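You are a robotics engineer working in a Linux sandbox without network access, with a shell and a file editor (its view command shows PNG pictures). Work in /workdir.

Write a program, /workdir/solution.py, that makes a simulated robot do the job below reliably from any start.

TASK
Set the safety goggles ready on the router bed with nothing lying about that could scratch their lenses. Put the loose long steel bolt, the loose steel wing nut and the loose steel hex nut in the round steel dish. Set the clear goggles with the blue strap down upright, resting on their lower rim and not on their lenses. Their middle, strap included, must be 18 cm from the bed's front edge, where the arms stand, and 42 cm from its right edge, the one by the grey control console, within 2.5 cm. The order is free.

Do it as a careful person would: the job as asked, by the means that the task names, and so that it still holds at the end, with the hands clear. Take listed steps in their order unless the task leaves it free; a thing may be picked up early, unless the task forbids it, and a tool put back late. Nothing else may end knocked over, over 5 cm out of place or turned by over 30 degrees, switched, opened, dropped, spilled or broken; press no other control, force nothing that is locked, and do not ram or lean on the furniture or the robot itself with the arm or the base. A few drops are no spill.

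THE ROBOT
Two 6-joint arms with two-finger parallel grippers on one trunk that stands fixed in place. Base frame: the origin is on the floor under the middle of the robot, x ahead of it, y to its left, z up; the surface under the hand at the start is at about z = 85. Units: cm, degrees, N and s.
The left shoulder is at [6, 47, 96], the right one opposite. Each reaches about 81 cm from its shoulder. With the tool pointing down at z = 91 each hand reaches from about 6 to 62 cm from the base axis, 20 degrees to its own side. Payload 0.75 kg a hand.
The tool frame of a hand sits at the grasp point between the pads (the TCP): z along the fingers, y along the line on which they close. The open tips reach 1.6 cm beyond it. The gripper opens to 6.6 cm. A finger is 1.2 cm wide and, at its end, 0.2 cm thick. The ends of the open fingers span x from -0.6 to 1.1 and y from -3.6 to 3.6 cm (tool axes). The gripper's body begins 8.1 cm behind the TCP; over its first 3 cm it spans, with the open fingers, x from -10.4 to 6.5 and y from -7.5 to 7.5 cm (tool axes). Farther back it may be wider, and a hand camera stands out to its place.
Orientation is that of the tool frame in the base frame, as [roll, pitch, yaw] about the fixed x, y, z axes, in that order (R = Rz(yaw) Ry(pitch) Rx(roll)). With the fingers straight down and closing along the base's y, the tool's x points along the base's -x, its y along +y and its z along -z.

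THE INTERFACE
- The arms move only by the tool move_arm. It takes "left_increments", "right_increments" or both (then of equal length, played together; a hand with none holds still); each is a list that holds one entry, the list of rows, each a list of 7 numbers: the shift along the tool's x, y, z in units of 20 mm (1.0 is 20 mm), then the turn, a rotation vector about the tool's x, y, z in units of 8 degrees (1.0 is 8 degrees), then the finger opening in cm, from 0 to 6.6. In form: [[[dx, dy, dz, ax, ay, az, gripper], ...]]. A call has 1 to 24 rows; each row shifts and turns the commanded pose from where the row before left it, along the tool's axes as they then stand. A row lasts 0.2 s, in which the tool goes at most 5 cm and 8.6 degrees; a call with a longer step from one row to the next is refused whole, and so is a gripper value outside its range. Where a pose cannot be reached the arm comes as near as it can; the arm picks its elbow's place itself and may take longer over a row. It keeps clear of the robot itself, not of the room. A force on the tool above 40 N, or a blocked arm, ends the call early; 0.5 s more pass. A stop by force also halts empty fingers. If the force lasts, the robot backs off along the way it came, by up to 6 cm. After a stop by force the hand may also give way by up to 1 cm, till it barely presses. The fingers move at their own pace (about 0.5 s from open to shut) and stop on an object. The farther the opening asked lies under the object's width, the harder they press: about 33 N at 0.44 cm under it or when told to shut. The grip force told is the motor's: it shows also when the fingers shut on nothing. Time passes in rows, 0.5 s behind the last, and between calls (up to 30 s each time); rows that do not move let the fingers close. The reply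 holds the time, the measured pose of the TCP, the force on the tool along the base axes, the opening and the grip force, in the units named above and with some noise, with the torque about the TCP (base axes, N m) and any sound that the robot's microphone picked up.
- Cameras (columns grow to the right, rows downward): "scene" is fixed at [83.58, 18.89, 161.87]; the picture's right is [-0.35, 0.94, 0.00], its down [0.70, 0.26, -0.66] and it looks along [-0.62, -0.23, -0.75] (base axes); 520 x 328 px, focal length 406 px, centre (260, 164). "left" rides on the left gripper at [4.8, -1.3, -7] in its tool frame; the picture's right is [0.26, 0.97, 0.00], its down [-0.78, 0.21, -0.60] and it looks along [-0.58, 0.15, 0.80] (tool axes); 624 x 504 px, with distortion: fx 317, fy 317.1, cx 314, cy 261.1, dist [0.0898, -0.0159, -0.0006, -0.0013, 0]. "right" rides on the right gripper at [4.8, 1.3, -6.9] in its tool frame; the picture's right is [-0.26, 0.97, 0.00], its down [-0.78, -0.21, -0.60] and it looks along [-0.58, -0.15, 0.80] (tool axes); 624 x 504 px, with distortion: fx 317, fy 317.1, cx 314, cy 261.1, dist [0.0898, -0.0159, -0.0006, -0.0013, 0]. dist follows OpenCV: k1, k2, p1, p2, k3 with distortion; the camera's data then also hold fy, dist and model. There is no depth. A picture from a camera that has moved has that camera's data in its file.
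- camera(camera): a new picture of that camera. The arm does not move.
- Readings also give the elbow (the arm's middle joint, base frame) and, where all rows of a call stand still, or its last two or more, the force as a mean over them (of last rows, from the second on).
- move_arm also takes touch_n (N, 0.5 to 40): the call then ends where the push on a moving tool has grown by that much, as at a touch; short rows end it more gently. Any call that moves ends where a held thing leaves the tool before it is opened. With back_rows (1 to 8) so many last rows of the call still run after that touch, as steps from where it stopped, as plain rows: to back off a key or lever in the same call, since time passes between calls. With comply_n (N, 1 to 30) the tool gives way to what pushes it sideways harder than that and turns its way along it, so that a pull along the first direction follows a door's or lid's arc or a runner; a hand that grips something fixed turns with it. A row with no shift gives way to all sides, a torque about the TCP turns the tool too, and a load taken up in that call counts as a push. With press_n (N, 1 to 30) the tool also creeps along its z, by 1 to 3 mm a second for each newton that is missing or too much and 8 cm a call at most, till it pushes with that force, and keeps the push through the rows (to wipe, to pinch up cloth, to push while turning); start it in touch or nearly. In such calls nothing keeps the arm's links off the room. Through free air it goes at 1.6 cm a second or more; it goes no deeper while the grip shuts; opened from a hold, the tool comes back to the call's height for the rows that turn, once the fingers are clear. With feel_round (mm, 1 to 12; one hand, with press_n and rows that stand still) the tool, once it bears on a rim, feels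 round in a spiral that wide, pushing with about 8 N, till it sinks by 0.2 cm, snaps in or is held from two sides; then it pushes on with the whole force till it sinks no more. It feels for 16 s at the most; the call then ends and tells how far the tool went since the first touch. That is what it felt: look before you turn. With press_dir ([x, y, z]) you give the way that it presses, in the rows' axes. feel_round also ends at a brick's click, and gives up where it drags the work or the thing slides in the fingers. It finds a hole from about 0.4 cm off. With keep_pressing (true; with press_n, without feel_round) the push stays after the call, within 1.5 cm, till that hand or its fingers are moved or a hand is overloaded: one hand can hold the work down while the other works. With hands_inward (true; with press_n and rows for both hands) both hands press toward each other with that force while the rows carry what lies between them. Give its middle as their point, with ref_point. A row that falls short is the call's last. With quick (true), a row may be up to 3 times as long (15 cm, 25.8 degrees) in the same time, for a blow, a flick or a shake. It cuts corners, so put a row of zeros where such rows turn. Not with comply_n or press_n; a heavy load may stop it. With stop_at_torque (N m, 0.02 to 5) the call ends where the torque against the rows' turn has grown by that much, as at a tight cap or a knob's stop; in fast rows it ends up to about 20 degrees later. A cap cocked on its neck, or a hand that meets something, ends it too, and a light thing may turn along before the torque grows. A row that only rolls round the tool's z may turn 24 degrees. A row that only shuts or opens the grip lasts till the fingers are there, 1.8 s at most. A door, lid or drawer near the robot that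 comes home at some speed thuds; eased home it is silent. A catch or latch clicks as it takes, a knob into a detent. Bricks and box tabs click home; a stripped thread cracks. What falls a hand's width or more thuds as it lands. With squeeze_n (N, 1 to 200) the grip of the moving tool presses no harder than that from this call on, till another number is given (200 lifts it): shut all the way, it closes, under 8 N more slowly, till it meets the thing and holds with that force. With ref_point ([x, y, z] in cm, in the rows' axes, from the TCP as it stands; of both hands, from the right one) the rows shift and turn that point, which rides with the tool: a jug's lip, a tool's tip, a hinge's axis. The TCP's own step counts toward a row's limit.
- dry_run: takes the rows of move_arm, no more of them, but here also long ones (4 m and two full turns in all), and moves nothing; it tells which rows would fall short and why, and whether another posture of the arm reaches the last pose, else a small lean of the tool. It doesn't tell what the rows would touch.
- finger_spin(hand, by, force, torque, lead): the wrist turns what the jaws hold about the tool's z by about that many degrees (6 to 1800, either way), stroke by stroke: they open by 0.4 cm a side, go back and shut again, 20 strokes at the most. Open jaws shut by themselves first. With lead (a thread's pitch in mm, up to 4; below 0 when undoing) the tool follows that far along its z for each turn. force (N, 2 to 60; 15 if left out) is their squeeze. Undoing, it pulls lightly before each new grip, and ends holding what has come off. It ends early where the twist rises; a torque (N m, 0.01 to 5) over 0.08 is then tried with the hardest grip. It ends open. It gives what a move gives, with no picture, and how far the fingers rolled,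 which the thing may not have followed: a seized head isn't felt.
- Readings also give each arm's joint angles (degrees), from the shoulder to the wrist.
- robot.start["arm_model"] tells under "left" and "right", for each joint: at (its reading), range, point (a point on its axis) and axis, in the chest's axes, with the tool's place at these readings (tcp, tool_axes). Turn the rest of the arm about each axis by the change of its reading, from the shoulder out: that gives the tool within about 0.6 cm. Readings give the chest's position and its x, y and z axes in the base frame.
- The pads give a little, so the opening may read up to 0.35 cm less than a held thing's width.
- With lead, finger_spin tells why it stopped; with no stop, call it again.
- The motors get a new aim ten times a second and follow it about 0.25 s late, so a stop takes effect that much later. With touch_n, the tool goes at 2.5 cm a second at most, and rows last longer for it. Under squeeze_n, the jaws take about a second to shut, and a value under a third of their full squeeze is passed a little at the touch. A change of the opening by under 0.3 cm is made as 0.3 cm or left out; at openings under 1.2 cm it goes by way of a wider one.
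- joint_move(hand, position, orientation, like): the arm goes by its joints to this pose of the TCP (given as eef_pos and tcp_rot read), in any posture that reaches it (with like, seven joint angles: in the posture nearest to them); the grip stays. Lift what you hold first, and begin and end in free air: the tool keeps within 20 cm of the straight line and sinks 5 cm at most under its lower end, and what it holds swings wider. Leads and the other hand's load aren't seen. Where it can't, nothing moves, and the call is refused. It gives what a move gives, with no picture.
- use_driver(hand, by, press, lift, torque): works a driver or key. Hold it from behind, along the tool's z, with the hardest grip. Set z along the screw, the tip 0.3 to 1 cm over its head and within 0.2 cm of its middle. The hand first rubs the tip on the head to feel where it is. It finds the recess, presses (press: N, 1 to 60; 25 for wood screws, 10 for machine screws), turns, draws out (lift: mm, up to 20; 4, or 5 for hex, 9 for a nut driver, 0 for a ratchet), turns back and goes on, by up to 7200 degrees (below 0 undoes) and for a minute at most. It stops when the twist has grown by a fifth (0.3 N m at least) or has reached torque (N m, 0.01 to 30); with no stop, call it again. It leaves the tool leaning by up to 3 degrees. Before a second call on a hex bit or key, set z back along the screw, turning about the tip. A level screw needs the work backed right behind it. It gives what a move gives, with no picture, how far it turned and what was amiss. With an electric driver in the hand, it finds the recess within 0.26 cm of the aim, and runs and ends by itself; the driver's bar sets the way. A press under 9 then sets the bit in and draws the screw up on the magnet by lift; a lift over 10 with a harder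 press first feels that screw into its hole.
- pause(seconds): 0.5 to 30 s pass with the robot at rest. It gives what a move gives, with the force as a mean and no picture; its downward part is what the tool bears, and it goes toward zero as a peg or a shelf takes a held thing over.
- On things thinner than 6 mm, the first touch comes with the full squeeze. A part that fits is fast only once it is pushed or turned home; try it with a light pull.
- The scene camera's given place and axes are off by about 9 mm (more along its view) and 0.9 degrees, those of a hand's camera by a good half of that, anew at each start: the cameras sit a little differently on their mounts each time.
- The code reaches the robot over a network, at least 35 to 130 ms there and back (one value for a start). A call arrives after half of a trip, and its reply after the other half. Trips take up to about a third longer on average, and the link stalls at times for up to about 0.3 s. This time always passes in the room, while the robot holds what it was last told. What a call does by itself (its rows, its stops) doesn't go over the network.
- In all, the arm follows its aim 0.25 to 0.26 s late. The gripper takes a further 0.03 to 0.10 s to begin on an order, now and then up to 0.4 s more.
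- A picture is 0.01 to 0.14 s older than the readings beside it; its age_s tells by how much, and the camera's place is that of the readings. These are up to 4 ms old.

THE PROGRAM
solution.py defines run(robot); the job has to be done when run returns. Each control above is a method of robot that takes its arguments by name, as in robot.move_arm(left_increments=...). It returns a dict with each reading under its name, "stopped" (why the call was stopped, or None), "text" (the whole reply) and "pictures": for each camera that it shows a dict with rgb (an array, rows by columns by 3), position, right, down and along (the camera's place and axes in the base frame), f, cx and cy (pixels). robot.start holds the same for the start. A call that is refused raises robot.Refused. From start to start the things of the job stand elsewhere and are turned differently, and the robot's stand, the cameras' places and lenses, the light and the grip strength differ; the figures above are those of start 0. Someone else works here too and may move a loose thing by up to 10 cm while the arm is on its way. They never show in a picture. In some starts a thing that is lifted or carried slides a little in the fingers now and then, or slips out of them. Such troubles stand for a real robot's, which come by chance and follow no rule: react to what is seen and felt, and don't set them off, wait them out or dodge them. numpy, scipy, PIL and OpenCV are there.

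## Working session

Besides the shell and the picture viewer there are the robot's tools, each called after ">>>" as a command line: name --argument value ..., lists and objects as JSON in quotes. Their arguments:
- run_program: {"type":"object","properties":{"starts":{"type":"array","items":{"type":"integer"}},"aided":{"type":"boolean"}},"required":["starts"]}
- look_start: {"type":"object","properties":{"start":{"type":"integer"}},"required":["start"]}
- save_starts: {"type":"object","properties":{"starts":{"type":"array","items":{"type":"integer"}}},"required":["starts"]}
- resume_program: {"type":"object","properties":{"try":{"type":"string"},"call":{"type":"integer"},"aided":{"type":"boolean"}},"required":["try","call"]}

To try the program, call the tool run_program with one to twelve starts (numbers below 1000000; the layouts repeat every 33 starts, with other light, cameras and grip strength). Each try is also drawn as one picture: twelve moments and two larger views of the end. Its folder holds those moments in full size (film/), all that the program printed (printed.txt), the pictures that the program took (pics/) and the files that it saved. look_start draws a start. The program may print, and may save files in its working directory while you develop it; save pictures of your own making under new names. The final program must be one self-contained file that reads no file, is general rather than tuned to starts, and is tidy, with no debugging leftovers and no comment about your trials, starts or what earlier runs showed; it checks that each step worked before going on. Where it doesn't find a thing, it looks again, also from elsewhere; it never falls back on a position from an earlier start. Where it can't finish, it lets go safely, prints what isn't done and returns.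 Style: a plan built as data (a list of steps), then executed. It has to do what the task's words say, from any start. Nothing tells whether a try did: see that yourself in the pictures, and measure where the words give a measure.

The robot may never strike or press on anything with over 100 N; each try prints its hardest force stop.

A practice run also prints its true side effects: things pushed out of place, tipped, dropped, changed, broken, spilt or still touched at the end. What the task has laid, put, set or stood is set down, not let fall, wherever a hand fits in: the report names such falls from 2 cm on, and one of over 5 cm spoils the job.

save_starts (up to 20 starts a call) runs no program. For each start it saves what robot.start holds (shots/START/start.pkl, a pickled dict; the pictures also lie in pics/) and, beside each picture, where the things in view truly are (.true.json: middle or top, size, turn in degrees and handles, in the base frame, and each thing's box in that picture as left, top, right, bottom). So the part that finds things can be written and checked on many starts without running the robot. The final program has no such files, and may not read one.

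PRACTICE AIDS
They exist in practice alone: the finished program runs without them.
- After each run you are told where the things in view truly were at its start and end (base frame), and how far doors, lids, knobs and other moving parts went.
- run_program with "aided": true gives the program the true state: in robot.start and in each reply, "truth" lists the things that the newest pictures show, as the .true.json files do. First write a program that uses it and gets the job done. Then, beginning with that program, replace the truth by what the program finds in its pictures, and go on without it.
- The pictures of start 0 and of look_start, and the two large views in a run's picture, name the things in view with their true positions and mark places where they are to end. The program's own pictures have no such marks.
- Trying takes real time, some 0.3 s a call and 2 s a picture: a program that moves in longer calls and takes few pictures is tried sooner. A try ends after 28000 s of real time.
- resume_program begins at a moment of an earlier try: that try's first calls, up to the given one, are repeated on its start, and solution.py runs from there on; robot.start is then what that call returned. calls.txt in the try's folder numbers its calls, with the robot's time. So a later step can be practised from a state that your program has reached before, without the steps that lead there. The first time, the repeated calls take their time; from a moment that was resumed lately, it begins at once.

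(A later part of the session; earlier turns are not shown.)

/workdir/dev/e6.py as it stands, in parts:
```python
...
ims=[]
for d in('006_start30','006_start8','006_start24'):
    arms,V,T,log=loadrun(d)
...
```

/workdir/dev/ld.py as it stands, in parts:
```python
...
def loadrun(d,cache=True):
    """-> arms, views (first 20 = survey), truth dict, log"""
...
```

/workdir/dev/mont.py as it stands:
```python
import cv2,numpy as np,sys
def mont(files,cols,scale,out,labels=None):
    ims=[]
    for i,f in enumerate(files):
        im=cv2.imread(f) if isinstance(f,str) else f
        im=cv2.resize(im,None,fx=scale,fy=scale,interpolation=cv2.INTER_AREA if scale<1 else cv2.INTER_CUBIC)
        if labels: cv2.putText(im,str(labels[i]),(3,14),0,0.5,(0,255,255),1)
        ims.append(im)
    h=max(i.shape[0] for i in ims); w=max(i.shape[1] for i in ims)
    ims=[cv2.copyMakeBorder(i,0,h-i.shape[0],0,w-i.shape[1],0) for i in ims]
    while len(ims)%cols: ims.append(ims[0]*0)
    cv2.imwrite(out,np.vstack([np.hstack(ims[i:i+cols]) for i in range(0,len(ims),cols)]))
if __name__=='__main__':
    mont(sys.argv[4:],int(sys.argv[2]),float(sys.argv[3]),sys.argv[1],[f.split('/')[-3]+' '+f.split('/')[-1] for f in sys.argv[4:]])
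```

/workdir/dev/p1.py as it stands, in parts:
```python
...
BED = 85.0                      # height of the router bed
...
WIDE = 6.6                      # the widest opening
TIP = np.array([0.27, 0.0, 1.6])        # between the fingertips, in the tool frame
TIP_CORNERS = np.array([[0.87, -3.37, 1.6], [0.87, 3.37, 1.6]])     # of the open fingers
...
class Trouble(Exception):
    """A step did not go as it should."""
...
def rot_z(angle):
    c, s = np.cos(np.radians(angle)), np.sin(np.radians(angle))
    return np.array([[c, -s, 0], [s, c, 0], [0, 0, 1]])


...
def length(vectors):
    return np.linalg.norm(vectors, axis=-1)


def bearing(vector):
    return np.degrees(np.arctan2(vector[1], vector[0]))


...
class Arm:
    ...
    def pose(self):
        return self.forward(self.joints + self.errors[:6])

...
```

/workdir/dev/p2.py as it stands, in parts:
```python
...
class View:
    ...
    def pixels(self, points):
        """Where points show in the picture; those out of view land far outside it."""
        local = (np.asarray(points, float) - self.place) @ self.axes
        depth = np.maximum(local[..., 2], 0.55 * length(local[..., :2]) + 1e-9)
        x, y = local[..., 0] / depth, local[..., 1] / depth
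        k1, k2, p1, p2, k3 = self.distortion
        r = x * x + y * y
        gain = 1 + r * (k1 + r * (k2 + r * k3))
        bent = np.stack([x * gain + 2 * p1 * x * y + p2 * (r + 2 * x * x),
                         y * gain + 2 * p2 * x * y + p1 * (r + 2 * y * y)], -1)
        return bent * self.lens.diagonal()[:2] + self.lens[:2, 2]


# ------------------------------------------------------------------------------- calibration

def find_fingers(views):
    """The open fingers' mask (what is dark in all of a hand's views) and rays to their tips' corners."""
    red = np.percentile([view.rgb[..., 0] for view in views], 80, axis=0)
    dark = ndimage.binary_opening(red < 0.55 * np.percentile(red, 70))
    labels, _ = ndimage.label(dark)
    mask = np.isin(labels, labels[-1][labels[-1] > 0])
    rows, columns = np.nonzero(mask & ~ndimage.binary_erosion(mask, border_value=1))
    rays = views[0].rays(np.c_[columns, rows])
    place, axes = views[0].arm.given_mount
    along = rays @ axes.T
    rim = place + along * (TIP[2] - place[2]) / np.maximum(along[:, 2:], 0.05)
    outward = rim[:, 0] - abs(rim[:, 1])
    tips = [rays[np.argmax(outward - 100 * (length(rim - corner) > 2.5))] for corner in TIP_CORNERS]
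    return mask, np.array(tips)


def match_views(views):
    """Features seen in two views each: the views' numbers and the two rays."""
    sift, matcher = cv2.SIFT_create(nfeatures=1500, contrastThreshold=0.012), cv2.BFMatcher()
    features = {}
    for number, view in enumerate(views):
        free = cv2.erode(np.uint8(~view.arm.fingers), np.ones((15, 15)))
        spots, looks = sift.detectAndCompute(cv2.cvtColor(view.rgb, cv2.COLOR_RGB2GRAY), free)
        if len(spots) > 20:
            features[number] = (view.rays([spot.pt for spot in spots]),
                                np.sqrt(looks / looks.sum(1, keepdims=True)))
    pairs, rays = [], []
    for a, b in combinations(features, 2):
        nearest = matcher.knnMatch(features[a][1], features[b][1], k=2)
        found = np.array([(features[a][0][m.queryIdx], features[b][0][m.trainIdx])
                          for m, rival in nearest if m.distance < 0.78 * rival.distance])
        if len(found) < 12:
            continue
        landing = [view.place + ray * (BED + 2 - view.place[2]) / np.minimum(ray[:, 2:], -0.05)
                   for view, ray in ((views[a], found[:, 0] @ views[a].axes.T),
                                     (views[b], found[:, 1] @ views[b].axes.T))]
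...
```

View /workdir/dev/m.png

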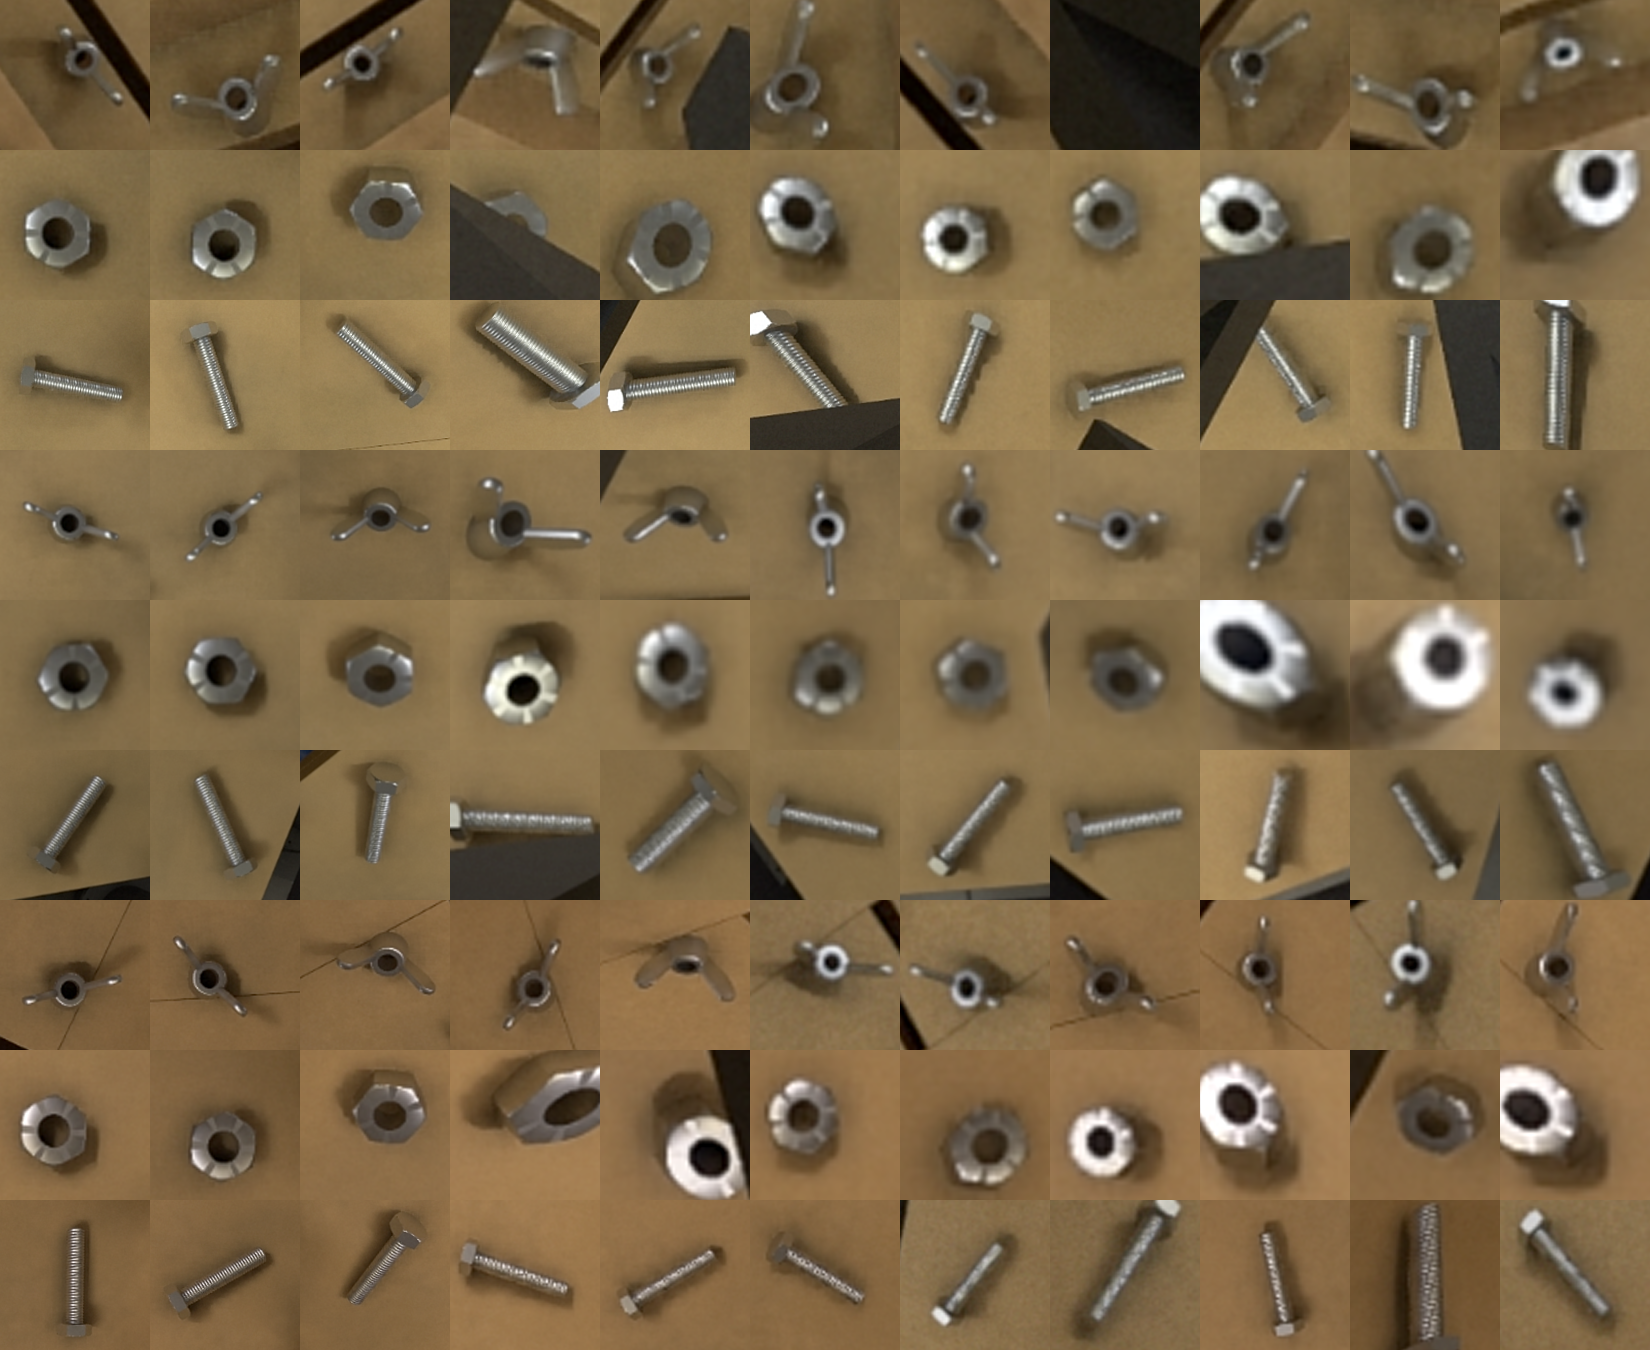

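```bash
cd /workdir/dev && python3 - <<'E'
s=open('p2.py').read()
s=s.replace('''        return bent * self.lens.diagonal()[:2] + self.lens[:2, 2]

''','''        return bent * self.lens.diagonal()[:2] + self.lens[:2, 2]

    @cached_property
    def layers(self):
        """Per pixel: how grey, how blue and how like the bed it is, and whether it is in plain view."""
        free = cv2.erode(np.uint8(~self.arm.fingers), np.ones((11, 11)))
        red, green, blue = cv2.split(cv2.GaussianBlur(np.float32(self.rgb), (0, 0), 0.7))
        bed = (free > 0) & (red > 1.35 * blue) & (red > green) & (green > blue) & (red > 50)
        if bed.sum() < 1000:
            return np.zeros(self.rgb.shape[:2] + (4,), np.float32)
        tint = np.log((blue + 5) / (red * np.median(blue[bed] / red[bed]) + 5))
        bright = red / np.median(red[bed])
        return cv2.merge([np.clip(tint / 0.6, -0.1, 1), np.clip((tint - 0.9) / 0.3, 0, 1),
                          np.clip(2 - tint / 0.2, 0, 1) * np.clip(bright, 0, 1), np.float32(free)])

    def sample(self, points):
        """The layers at points, with the last one turned into this view's weight there."""
        flat = points.reshape(-1, 3)
        pixels = np.float32(np.resize(self.pixels(flat), (len(flat) // 1024 + 1, 1024, 2)))
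        values = cv2.remap(self.layers, pixels, None, cv2.INTER_LINEAR).reshape(-1, 4)[:len(flat)]
        distance = length(self.place - flat)
        steepness = np.maximum(self.place[2] - flat[:, 2], 0) / distance
        values[:, 3] *= (steepness * 35 / np.maximum(distance, 18)) ** 2
        return values.reshape(points.shape[:-1] + (4,))


GREY, BLUE, WOOD = range(3)


def evidence(views, points):
    """The layers at points as a mean over the views, and how well each point is seen."""
    total, weight = 0.0, 0.0
    for view in views:
        values = view.sample(points)
        total, weight = total + values[..., :3] * values[..., 3:], weight + values[..., 3]
    return total / (weight[..., None] + 1e-3), weight


def grid(xs, ys, height):
    return np.stack(np.broadcast_arrays(xs[:, None], ys, BED + height), -1)

''')
open('p2.py','w').write(s)
E
cat > e7.py <<'E'
from ld import *
ims=[]
for d in('006_start30','006_start24'):
    arms,V,T,log=loadrun(d)
    e,w=evidence(V[:20],grid(np.arange(68,17,-.1),np.arange(52,-88,-.1),.9)); ims.append(np.uint8(np.clip(e[...,0]*300+20,0,255)))
e,w=evidence(V[:20],grid(np.arange(68,12,-.1),np.arange(52,-88,-.1),0));ims.append(np.uint8(np.clip(e[...,2]*255,0,255)))
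cv2.imwrite('m.png',np.vstack(ims))
arms,V,T,log=loadrun('005_start0');print(T['safety goggles'],T['steel parts dish'])
ims=[]
for z in np.arange(.5,8,1):
    e,w=evidence(V,grid(np.arange(47,27,-.08),np.arange(-3,-23,-.08),z)); ims.append(np.uint8(np.clip(e[...,[1,0,0]]*[255,200,200]-e[...,1:2]*[0,200,200],0,255)))
Y,Z=np.meshgrid(np.arange(-3,-23,-.08),np.arange(100,80,-.08))
for x in(37,39,41,43,44,44.6):
    e,w=evidence(V,np.stack([Y*0+x,Y,Z],-1)); ims.append(np.uint8(np.clip(e[...,[1,0,0]]*[255,200,200]-e[...,1:2]*[0,200,200],0,255)))
e,w=evidence(V,grid(np.arange(42.2,22.2,-.08)[:250],np.arange(18.8,-1.2,-.08)[:250],4.2)); ims.append(np.uint8(np.clip(e[...,[0,0,0]]*255,0,255)))
for im in ims:
    im[::25,::25]=im[1::25,::25]=(0,0,255)
mont(ims,5,1.3,'m2.png',list(np.arange(.5,8,1))+[37,39,41,43,44,44.6,'dish'])
E
python3 e7.py
```

```text
calibrated on 15854 matches, to 0.28 px
{'name': 'safety goggles', 'centre': [37.0, -13.0, 88.7], 'size': [16.4, 15.9, 7.6], 'yaw': 0.0, 'tilt': 1, 'foot_top_z': [84.9, 92.6]} {'name': 'steel parts dish', 'centre': [32.2, 8.8, 87.1], 'size': [15.0, 14.6, 4.2], 'yaw': 82.0, 'tilt': 0, 'foot_top_z': [85.0, 89.2]}
```

View /workdir/dev/m.png

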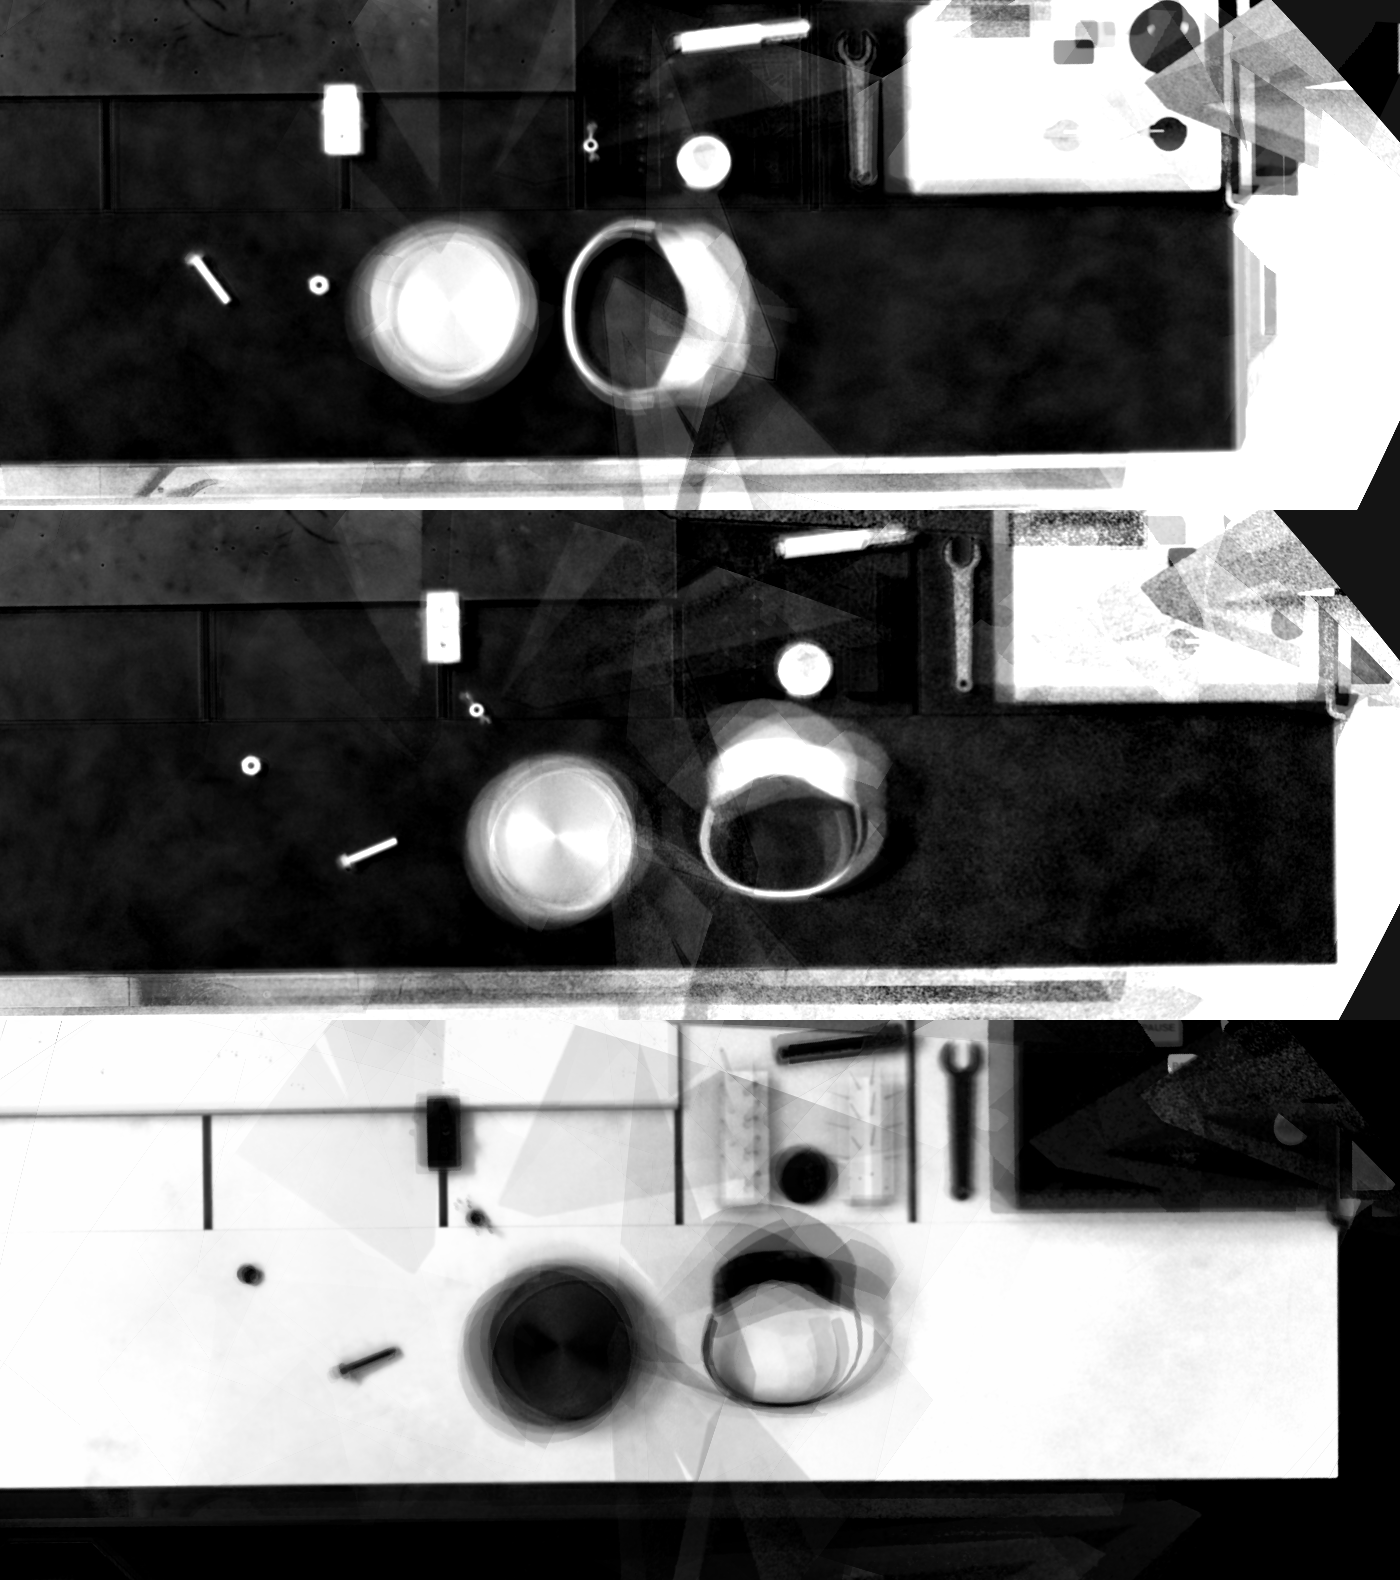

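View /workdir/dev/m2.png

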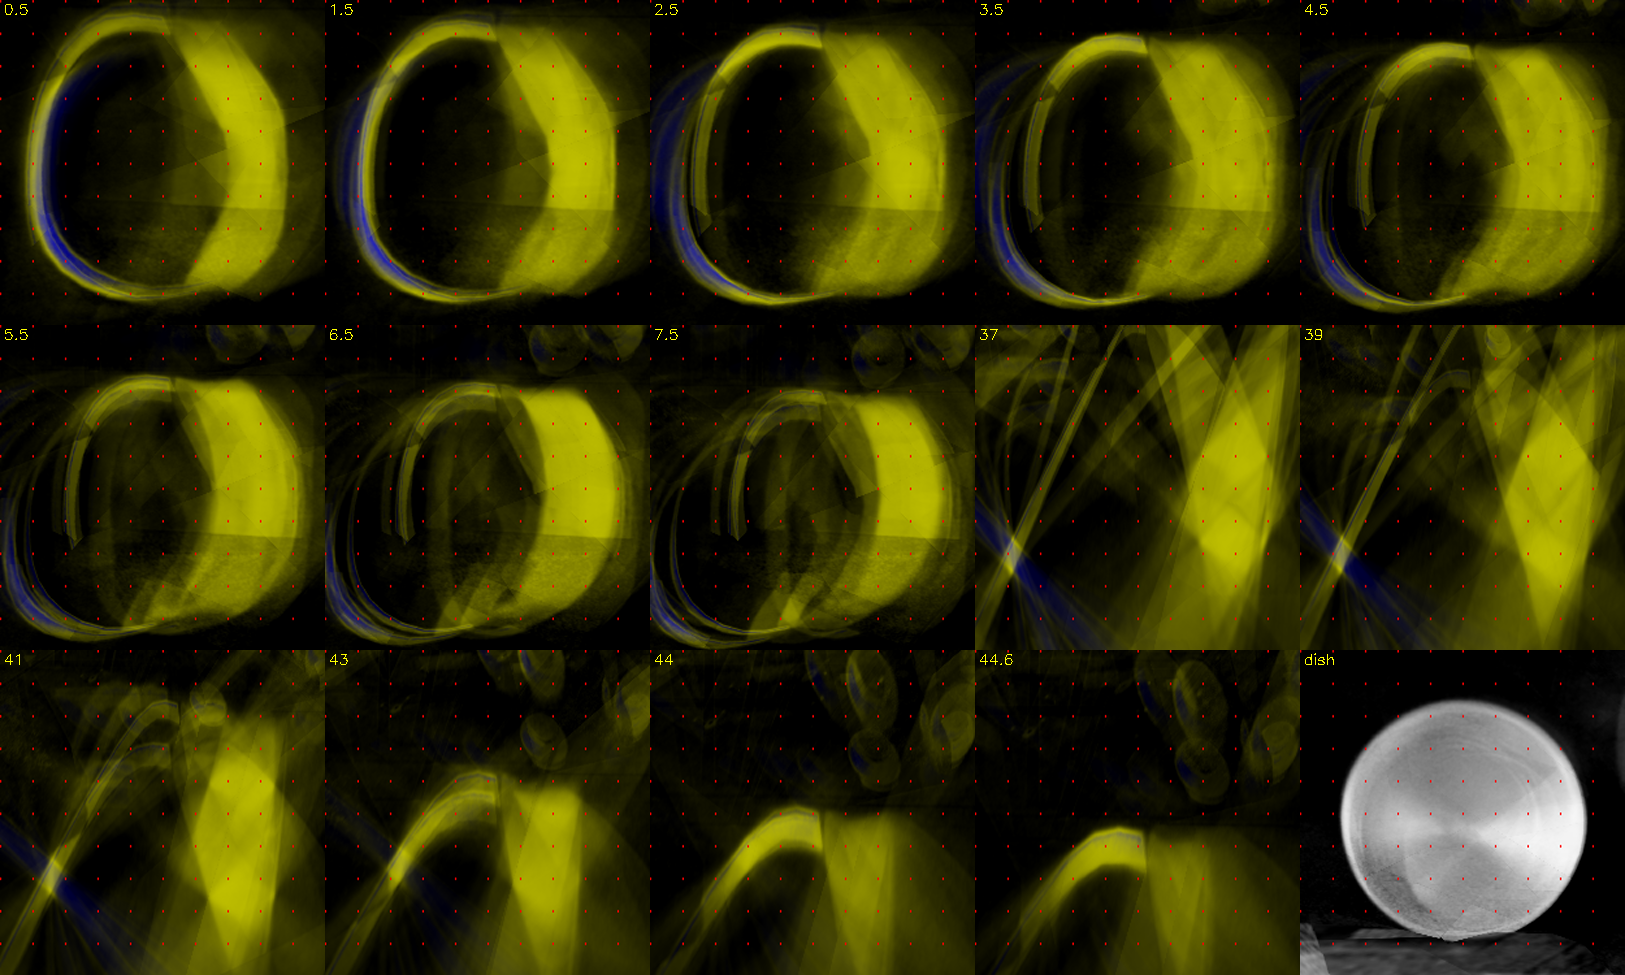

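```bash
cd /workdir/dev && cat > e8.py <<'E'
from ld import *
arms,V,T,log=loadrun('006_start8')
a=arms[0];v=[v for v in V if v.arm is a][0]
m=np.percentile([w.rgb for w in V if w.arm is a],70,axis=0);m=np.uint8(255*(m/255)**.45)[...,::-1]
Z,X=np.meshgrid(np.arange(-7,3,.025),np.arange(-5,5,.025),indexing='ij')
ims=[]
for y in(3.37,-3.37):
    P=np.stack([X,X*0+y,Z],-1)@v.tool[1].T+v.tool[0];im=cv2.remap(m,np.float32(v.pixels(P)),None,1);im[::40,::40]=im[1::40,::40]=im[::40,1::40]=(0,0,255);ims.append(im)
im=cv2.imread('../runs/004_start0/pics/046_right.png')[335:465,335:465];ims.append(cv2.resize(np.uint8(255*(im/255)**.6),(400,400),interpolation=2))
im=cv2.imread('../shots/24/pics/000_scene.png')[10:110,130:230];ims.append(cv2.resize(np.uint8(255*(im/255)**.5),(400,400),interpolation=2))
top=np.hstack(ims);ims=[]
for n,zs in(('wing nut',(.7,.9,1.1,1.3,1.5,1.7,1.9)),('nut',(.6,.8,1)),('bolt',(.5,.8,1.1,1.4,1.7,2))):
  for z in zs:
    r=3.5 if n=='bolt' else 2.5
    P=(grid(np.linspace(-r,r,200),np.linspace(-r,r,200),z))@rot_z(T[n]['yaw']).T+[*T[n]['centre'][:2],0]
    im=np.uint8(np.clip(evidence(V,P)[0][...,[0,0,0]]*255,0,255)).copy();cv2.putText(im,str(z),(3,14),0,.5,(0,255,255));ims.append(im)
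cv2.imwrite('m.png',np.vstack([top,np.hstack(ims[:8]),np.hstack(ims[8:])]))
E
python3 e8.py
```

```text
(no output)
```

View /workdir/dev/m.png

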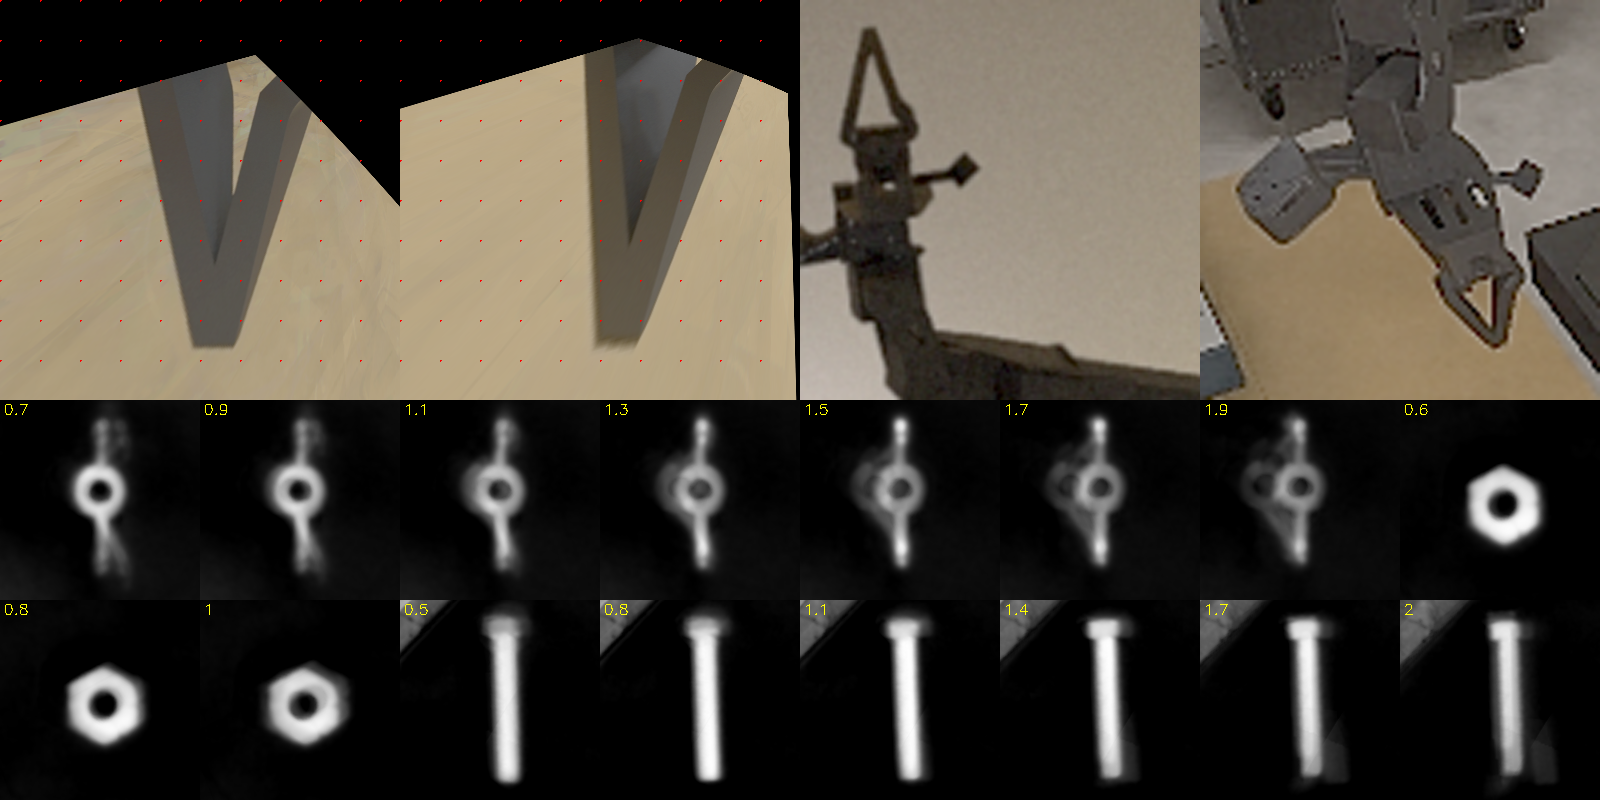

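```bash
cd /workdir/dev && python3 - <<'E'
s=open('p2.py').read()
a=s.index('    @cached_property\n    def layers');b=s.index('# ------------------------------------------------------------------------------- calibration')
s=s[:a]+'''    @cached_property
    def layers(self):
        """Per pixel: how grey, how like the bed and how detailed it is, and whether no finger hides it."""
        free = cv2.erode(np.uint8(~self.arm.fingers), np.ones((11, 11)))
        red, green, blue = cv2.split(cv2.GaussianBlur(np.float32(self.rgb), (0, 0), 0.7))
        bed = (free > 0) & (red > 1.35 * blue) & (red > green) & (green > blue) & (red > 50)
        if bed.sum() < 1000:
            return np.zeros(self.rgb.shape[:2] + (4,), np.float32)
        tint = np.log((blue + 5) / (red * np.median(blue[bed] / red[bed]) + 5))
        wood = np.clip(2 - tint / 0.2, 0, 1) * np.clip(red / np.median(red[bed]), 0, 1)
        light = np.log(green + 15)
        detail = abs(light - cv2.GaussianBlur(light, (0, 0), 3))
        return cv2.merge([np.clip(tint / 0.6, -0.1, 1), wood, np.clip(detail / 0.15, 0, 1), np.float32(free)])

    def sample(self, points, hidden):
        """The layers at a list of points, with the last one turned into this view's weight there."""
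        pixels = np.float32(np.resize(self.pixels(points), (len(points) // 1024 + 1, 1024, 2)))
        values = cv2.remap(self.layers, pixels, None, cv2.INTER_LINEAR).reshape(-1, 4)[:len(points)]
        seen = np.flatnonzero(values[:, 3] > 0)
        sight = points[seen] - self.place
        distance = length(sight)
        values[seen, 3] *= (35 * sight[:, 2] / distance / np.maximum(distance, 18)) ** 2
        if hidden:
            values[seen[hidden(self.place, sight)], 3] = 0
        return values


GREY, WOOD, DETAIL = range(3)


def evidence(views, points, layer, hidden=None):
    """A layer at points as a mean over the views, and how well each point is seen (0 to 1).

    A surface shows sharply only in points at its own height. hidden(eye, sight lines) tells which
    lines of sight are to be left out.
    """
    total, weight = 0.0, 0.0
    for view in views:
        values = view.sample(points.reshape(-1, 3), hidden).reshape(points.shape[:-1] + (4,))
        total, weight = total + values[..., layer] * values[..., 3], weight + values[..., 3]
    return total / (weight + 1e-4), np.minimum(weight / 0.1, 1)


def grid(xs, ys, height):
    return np.stack(np.broadcast_arrays(xs[:, None], ys, BED + height), -1)


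'''+s[b:]
open('p2.py','w').write(s)
E
sed -i 's/^TIP = np.array(\[0.27, 0.0, 1.6\]) /TIP = np.array([0.32, 0.0, 1.6]) /' p1.py
cat > p3.py <<'E'
# ------------------------------------------------------------------------------------ shapes

@dataclass
class Shape:
    """Points on a thing's upward faces (grey) and beside them (bed), about the thing's middle."""
    points: np.ndarray
    grey: np.ndarray
    step: float         # grid on which it is searched
    yaws: np.ndarray    # turns at which it is searched
    enough: float       # score from which it counts as found


@dataclass
class Thing:
    place: np.ndarray
    yaw: float
    score: float

    def point(self, along, across=0.0):
        return self.place + rot_z(self.yaw)[:2, :2] @ [along, across]


def part_shape(reach, face, period):
    u, v = np.mgrid[-4.2:4.21:0.1, -2:2.01:0.1]
    near = np.hypot(np.maximum(abs(u) - reach, 0), v) < 1.6
    grey, height = face(u[near], v[near])
    return Shape(np.c_[u[near], v[near], height], grey, 0.1, np.arange(0, period, 10), 0.6)


def bolt_face(u, v):
    return (abs(u) < 2.87) & (abs(v) < np.where(u < -2.2, 0.85, 0.48)), np.where(u < -2.2, 1.3, 0.85)


def nut_face(u, v):
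    flats = np.max([abs(u * np.cos(a) + v * np.sin(a)) for a in np.radians([30, 90, 150])], axis=0)
    return (flats < 0.85) & (np.hypot(u, v) > 0.36), np.full(len(u), 0.85)


def wing_nut_face(u, v):
    radius = np.hypot(u, v)
    return ((radius > 0.27) & ((radius < 0.62) | (abs(u) < 1.85) & (abs(v) < 0.17)),
            np.select([abs(u) < 0.85, abs(u) < 1.35], [0.85, 1.3], 1.7))


def ring(radius, count):
    angles = np.linspace(0, 2 * np.pi, count, endpoint=False)
    return radius * np.c_[np.cos(angles), np.sin(angles)]


def mirrored(half, count):
    """Evenly spaced points on a curve that is given from the middle line to one side."""
    whole = np.vstack([np.array(half[:0:-1]) * [1, -1, 1], half])
    way = np.r_[0, np.cumsum(length(np.diff(whole, axis=0)))]
    return np.stack([np.interp(np.linspace(0, way[-1], count), way, column) for column in whole.T], -1)


DISH_RADIUS, DISH_FLOOR_RADIUS, DISH_HEIGHT = 7.5, 5.6, 4.2
# The goggles face along +x; their middle is that of frame and strap together.
GOGGLES_HEIGHT, BROW_DEPTH = 7.5, 3.8
STRAP = mirrored([(-7.8, 0, 1), (-7.7, 2, 1), (-7.1, 4, 1.2), (-5.6, 6.1, 1.8), (-3.4, 7.4, 3),
                  (-1.5, 7.8, 3.8), (0.3, 7.8, 3.9)], 70)
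BROW = mirrored([(5.8, 0, 7.3), (5.6, 2, 7.3), (4.95, 4, 7.3), (4.05, 5.5, 7.3)], 24)


def dish_shape():
    radii = (2, 4, 6.2, 6.8, 7.2, 7.8, 8.2, 8.8)
    points = np.vstack([ring(radius, int(12 * radius)) for radius in radii])
    return Shape(np.c_[points, np.full(len(points), DISH_HEIGHT)], length(points) < DISH_RADIUS,
                 0.25, np.zeros(1), 0.62)


def goggles_shape():
    strap = np.c_[STRAP[:, :2], STRAP[:, 2].round()]
    grey = np.vstack([strap, strap] + [BROW + [shift, 0, 0] for shift in (-1.5, -0.8, 0, 0.8, 1.5)])
    bare = np.vstack([strap * [scale, scale, 1] for scale in (0.4, 0.83, 1.17)]
                     + [BROW + [shift, 0, 0] for shift in (-2.7, 2.4, 3.2)])
    points = np.vstack([grey, bare])
    return Shape(points, np.arange(len(points)) < len(grey), 0.25, np.arange(0, 360, 10), 0.55)


PARTS = ("bolt", "hex nut", "wing nut")
SHAPES = {"bolt": part_shape(2.5, bolt_face, 360), "hex nut": part_shape(0.6, nut_face, 180),
          "wing nut": part_shape(1.3, wing_nut_face, 180), "dish": dish_shape(), "goggles": goggles_shape()}


def agreement(all_sums, grey_sums, count):
    """Correlation of the greyness with a shape, from sums of (seen, grey, grey squared)."""
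    seen = np.maximum(all_sums[..., 0], 1e-3)
    share, mean = grey_sums[..., 0] / seen, all_sums[..., 1] / seen
    spread = np.maximum(all_sums[..., 2] / seen - mean ** 2, 0) + 0.05 ** 2
    correlation = (grey_sums[..., 1] / seen - share * mean) / np.sqrt(
        np.maximum(share * (1 - share), 0.03) * spread)
    return correlation * np.clip(seen / count / 0.6, 0, 1)


def fit_shapes(names, views, low, high, hidden):
    """For each named shape, where it fits best with its middle in the box from low to high."""
    step = SHAPES[names[0]].step
    pad = int(max(length(SHAPES[name].points[:, :2]).max() for name in names) / step) + 2
    xs, ys = (np.arange(a - pad * step, b + (pad + 1) * step, step) for a, b in zip(low, high))
    heights = np.unique(np.concatenate([SHAPES[name].points[:, 2] for name in names]))
    maps = [evidence(views, grid(xs, ys, height), GREY, hidden) for height in heights]
    maps = np.float32([np.dstack([seen, seen * grey, seen * grey ** 2]) for grey, seen in maps])

    def search(shape, levels, yaw):
        cells = np.rint(shape.points[:, :2] @ rot_z(yaw)[:2, :2].T / step).astype(int) + pad
        sums = []
        for weights in (np.ones(len(cells)), shape.grey):
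            kernels = np.zeros((len(heights), 2 * pad + 1, 2 * pad + 1), np.float32)
            np.add.at(kernels, (levels, cells[:, 0], cells[:, 1]), weights)
            sums.append(sum(cv2.filter2D(maps[level], -1, kernels[level])[pad:-pad, pad:-pad]
                            for level in np.unique(levels)))
        scores = agreement(*sums, len(cells))
        row, column = np.unravel_index(scores.argmax(), scores.shape)
        return scores[row, column], xs[row + pad], ys[column + pad], yaw

    def loss(pose, shape, levels):
        cells = (shape.points[:, :2] @ rot_z(pose[2])[:2, :2].T + pose[:2] - [xs[0], ys[0]]) / step
        values = np.stack([ndimage.map_coordinates(maps[..., k], [levels, *cells.T], order=1)
                           for k in range(3)], -1)
        return -agreement(values.sum(0), values[shape.grey].sum(0), len(cells))

    fits = {}
    for name in names:
        shape = SHAPES[name]
        levels = np.searchsorted(heights, shape.points[:, 2])
        rough = np.array(max(search(shape, levels, yaw) for yaw in shape.yaws)[1:], float)
        simplex = np.vstack([rough, rough + np.diag([step, step, 5])])
        best = minimize(loss, rough, (shape, levels), "Nelder-Mead",
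                        options={"initial_simplex": simplex, "maxfev": 80})
        fits[name] = Thing(best.x[:2], best.x[2], -best.fun)
    return fits


# ----------------------------------------------------------------------------------- the bed

WORK_AREA = (np.array([18.0, -62.0]), np.array([70.0, 56.0]))     # what the hands can get at


class Bed:
    """The bed's own frame: from its front right corner, away from the robot and to the left."""

    def __init__(self, views):
        step = 0.2
        xs, ys = np.arange(10, 42, step), np.arange(-50, 40, 1.0)
        wood, _ = evidence(views, grid(xs, ys, 0), WOOD)
        edge = xs[ndimage.gaussian_filter1d(wood, 1.5, axis=0, order=1).argmax(0)]
        lines = [np.polyfit(ys[[a, b]], edge[[a, b]], 1) for a, b in combinations(range(0, len(ys), 6), 2)]
        on_line = max((abs(np.polyval(line, ys) - edge) < 0.4 for line in lines), key=np.sum)
        if on_line.mean() < 0.4:
            raise Trouble("the bed's front edge was not found")
        slope, front = np.polyfit(ys[on_line], edge[on_line], 1)
        self.yaw = -np.degrees(np.arctan(slope))
        self.axes = rot_z(self.yaw)[:2, :2]

        inward, leftward = np.arange(1.5, 20, 0.5), np.arange(-98, -45, step)
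        wood, seen = evidence(views, grid(inward, leftward, 0) @ rot_z(self.yaw).T + [front, 0, 0], WOOD)
        rise = ndimage.gaussian_filter1d(wood, 1.5, order=1) * ndimage.minimum_filter1d(seen, 15)
        edge = leftward[rise.argmax(1)]
        on_line = abs(edge - np.median(edge)) < 0.5
        if on_line.mean() < 0.6 or np.median(rise.max(1)) < 0.05:
            raise Trouble("the bed's right edge was not found")
        self.corner = self.axes @ [0, edge[on_line].mean()] + [front, 0]

    def place(self, from_front, from_right):
        return self.corner + self.axes @ [from_front, from_right]

    def measure(self, places):
        """Distances from the front edge and from the right edge."""
        return (places - self.corner) @ self.axes

    def hider(self, discs=()):
        """A test for lines of sight that miss the bed or cross a disc (place, radius, height)."""
        def hidden(eye, sight):
            slope = sight[:, :2] / np.minimum(sight[:, 2:], -1e-3)
            inside = self.measure(eye[:2] + slope * (BED - eye[2]))
            lost = (inside[:, 0] < 0.25) | (inside[:, 1] < 0.25)
            for place, radius, height in discs:
                lost |= np.hypot(*(eye[:2] - place + slope * (BED + height - eye[2])).T) < radius
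            return lost
        return hidden


def grey_specks(views, low, high, hidden):
    """Small grey things that lie by themselves, each with its long direction."""
    step = 0.15
    xs, ys = (np.arange(a - 5, b + 5, step) for a, b in zip(low, high))
    grey, seen = evidence(views, grid(xs, ys, 0.9), GREY, hidden)
    grey = np.float32(grey * (seen > 0.5))
    ground = cv2.resize(ndimage.percentile_filter(grey[::4, ::4], 35, 15), grey.shape[::-1])
    grey = grey - np.clip(ground, -0.1, 0.2)
    labels, _ = ndimage.label(ndimage.binary_dilation(grey > 0.3, iterations=2))
    specks = []
    for label, box in enumerate(ndimage.find_objects(labels), 1):
        rows, columns = np.nonzero((labels[box] == label) & (grey[box] > 0.3))
        points = np.c_[xs[box[0]][rows], ys[box[1]][columns]]
        middle = points.mean(0)
        if (0.35 < len(points) * step ** 2 < 10 and length(points - middle).max() < 4
                and np.all((low < middle) & (middle < high))):
            long_way = np.linalg.eigh(np.cov(points.T))[1][:, 1]
            specks.append(Thing(middle, bearing(long_way), 0.0))
    return specks


E
cat > e9.py <<'E'
from ld import *
import time
NM={'bolt':'bolt','hex nut':'nut','wing nut':'wing nut','dish':'steel parts dish','goggles':'safety goggles'}
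for d in sys.argv[1:]:
    arms,V,T,log=loadrun(d);V=V[:20];t=time.time()
    bed=Bed(V);s=T['router bed front strip']['top'];tc=np.array([s[0]-12.8,s[1]-73]);print(d,bed.corner-tc,round(bed.yaw,2))
    err=lambda n,f:bed.measure(f.place)-(T[NM[n]]['centre'][:2]-tc)
    F=fit_shapes(('dish','goggles'),V,*WORK_AREA,bed.hider())
    for n,f in F.items(): print('  ',n,err(n,f),round(f.yaw-T[NM[n]]['yaw']),round(f.score,2),round(time.time()-t,1))
    D,G=F['dish'],F['goggles']
    h=bed.hider([(D.place,7.8,4.2),(D.place,6,0),(G.place,8.6,1),(G.place,8.6,4),(G.point(5),3.5,7.5),(G.point(3.5,4.5),3.5,7.5),(G.point(3.5,-4.5),3.5,7.5)])
    for sp in grey_specks(V,*WORK_AREA,h):
        F=fit_shapes(PARTS,V,sp.place-1.2,sp.place+1.2,h);n=max(F,key=lambda n:F[n].score)
        print('  ',sp.place,n,err(n,F[n]),round((F[n].yaw-T[NM[n]]['yaw']+180)%360-180),np.array([f.score for f in F.values()]),round(time.time()-t,1))
E
python3 e9.py 006_start30 006_start8 006_start24
```

```text
006_start30 [0.52 0.3 ] 0.59
   dish [0.09 0.04] -67 0.97 9.9
   goggles [0.07 0.22] 269 0.83 9.9
   [40.33 31.21] bolt [0.14 0.03] 2 [0.91 0.47 0.54] 12.2
   [39.56 20.17] hex nut [0.08 0.09] 58 [0.34 0.89 0.53] 13.3
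   [41.62 -5.27] bolt [  1.49 -36.82] -70 [0.46 0.33 0.38] 14.4
   [53.72 -7.02] wing nut [-0.03  0.05] -180 [0.49 0.71 0.78] 15.6
006_start8 [0.07 0.2 ] 0.05
   dish [ 0.02 -0.06] 12 0.97 9.2
   goggles [0.09 0.21] 268 0.92 9.2
   [25.7 22.6] bolt [0.09 0.01] 1 [0.9  0.51 0.54] 11.5
   [27.92  1.86] bolt [  1.93 -21.  ] -80 [0.52 0.36 0.52] 12.6
   [ 28.6  -10.57] bolt [  3.22 -32.84] -173 [0.53 0.4  0.42] 13.8
   [ 39.29 -10.47] bolt [ 13.49 -32.59] -97 [0.53 0.38 0.37] 15.0
   [43.46 30.62] hex nut [-0.03 -0.  ] -52 [0.36 0.89 0.52] 16.2
   [52.23 20.73] wing nut [0.01 0.  ] -179 [0.54 0.65 0.81] 17.2
   [ 64.26 -51.31] bolt [ 39.45 -72.37] -153 [0.41 0.38 0.26] 18.4
006_start24 [0.32 0.2 ] 0.4
   dish [0.13 0.15] 82 0.96 9.4
   goggles [0.04 0.19] 268 0.89 9.4
   [ 31.97 -32.36] bolt [ -2.09 -47.12] -159 [0.64 0.45 0.57] 11.5
   [33.81 15.34] bolt [0.17 0.2 ] 2 [0.88 0.46 0.55] 12.7
   [ 36.13 -10.44] bolt [  2.54 -25.27] 74 [0.6  0.5  0.52] 13.9
   [42.52 26.95] hex nut [0.07 0.2 ] -69 [0.35 0.9  0.5 ] 15.1
   [ 43.09 -33.83] bolt [  9.62 -46.85] -40 [0.44 0.33 0.34] 16.3
   [48.08  4.41] wing nut [0.15 0.22] 180 [0.49 0.71 0.78] 17.6
   [ 47.56 -28.79] bolt [ 13.47 -42.4 ] -11 [0.35 0.3  0.25] 18.8
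```

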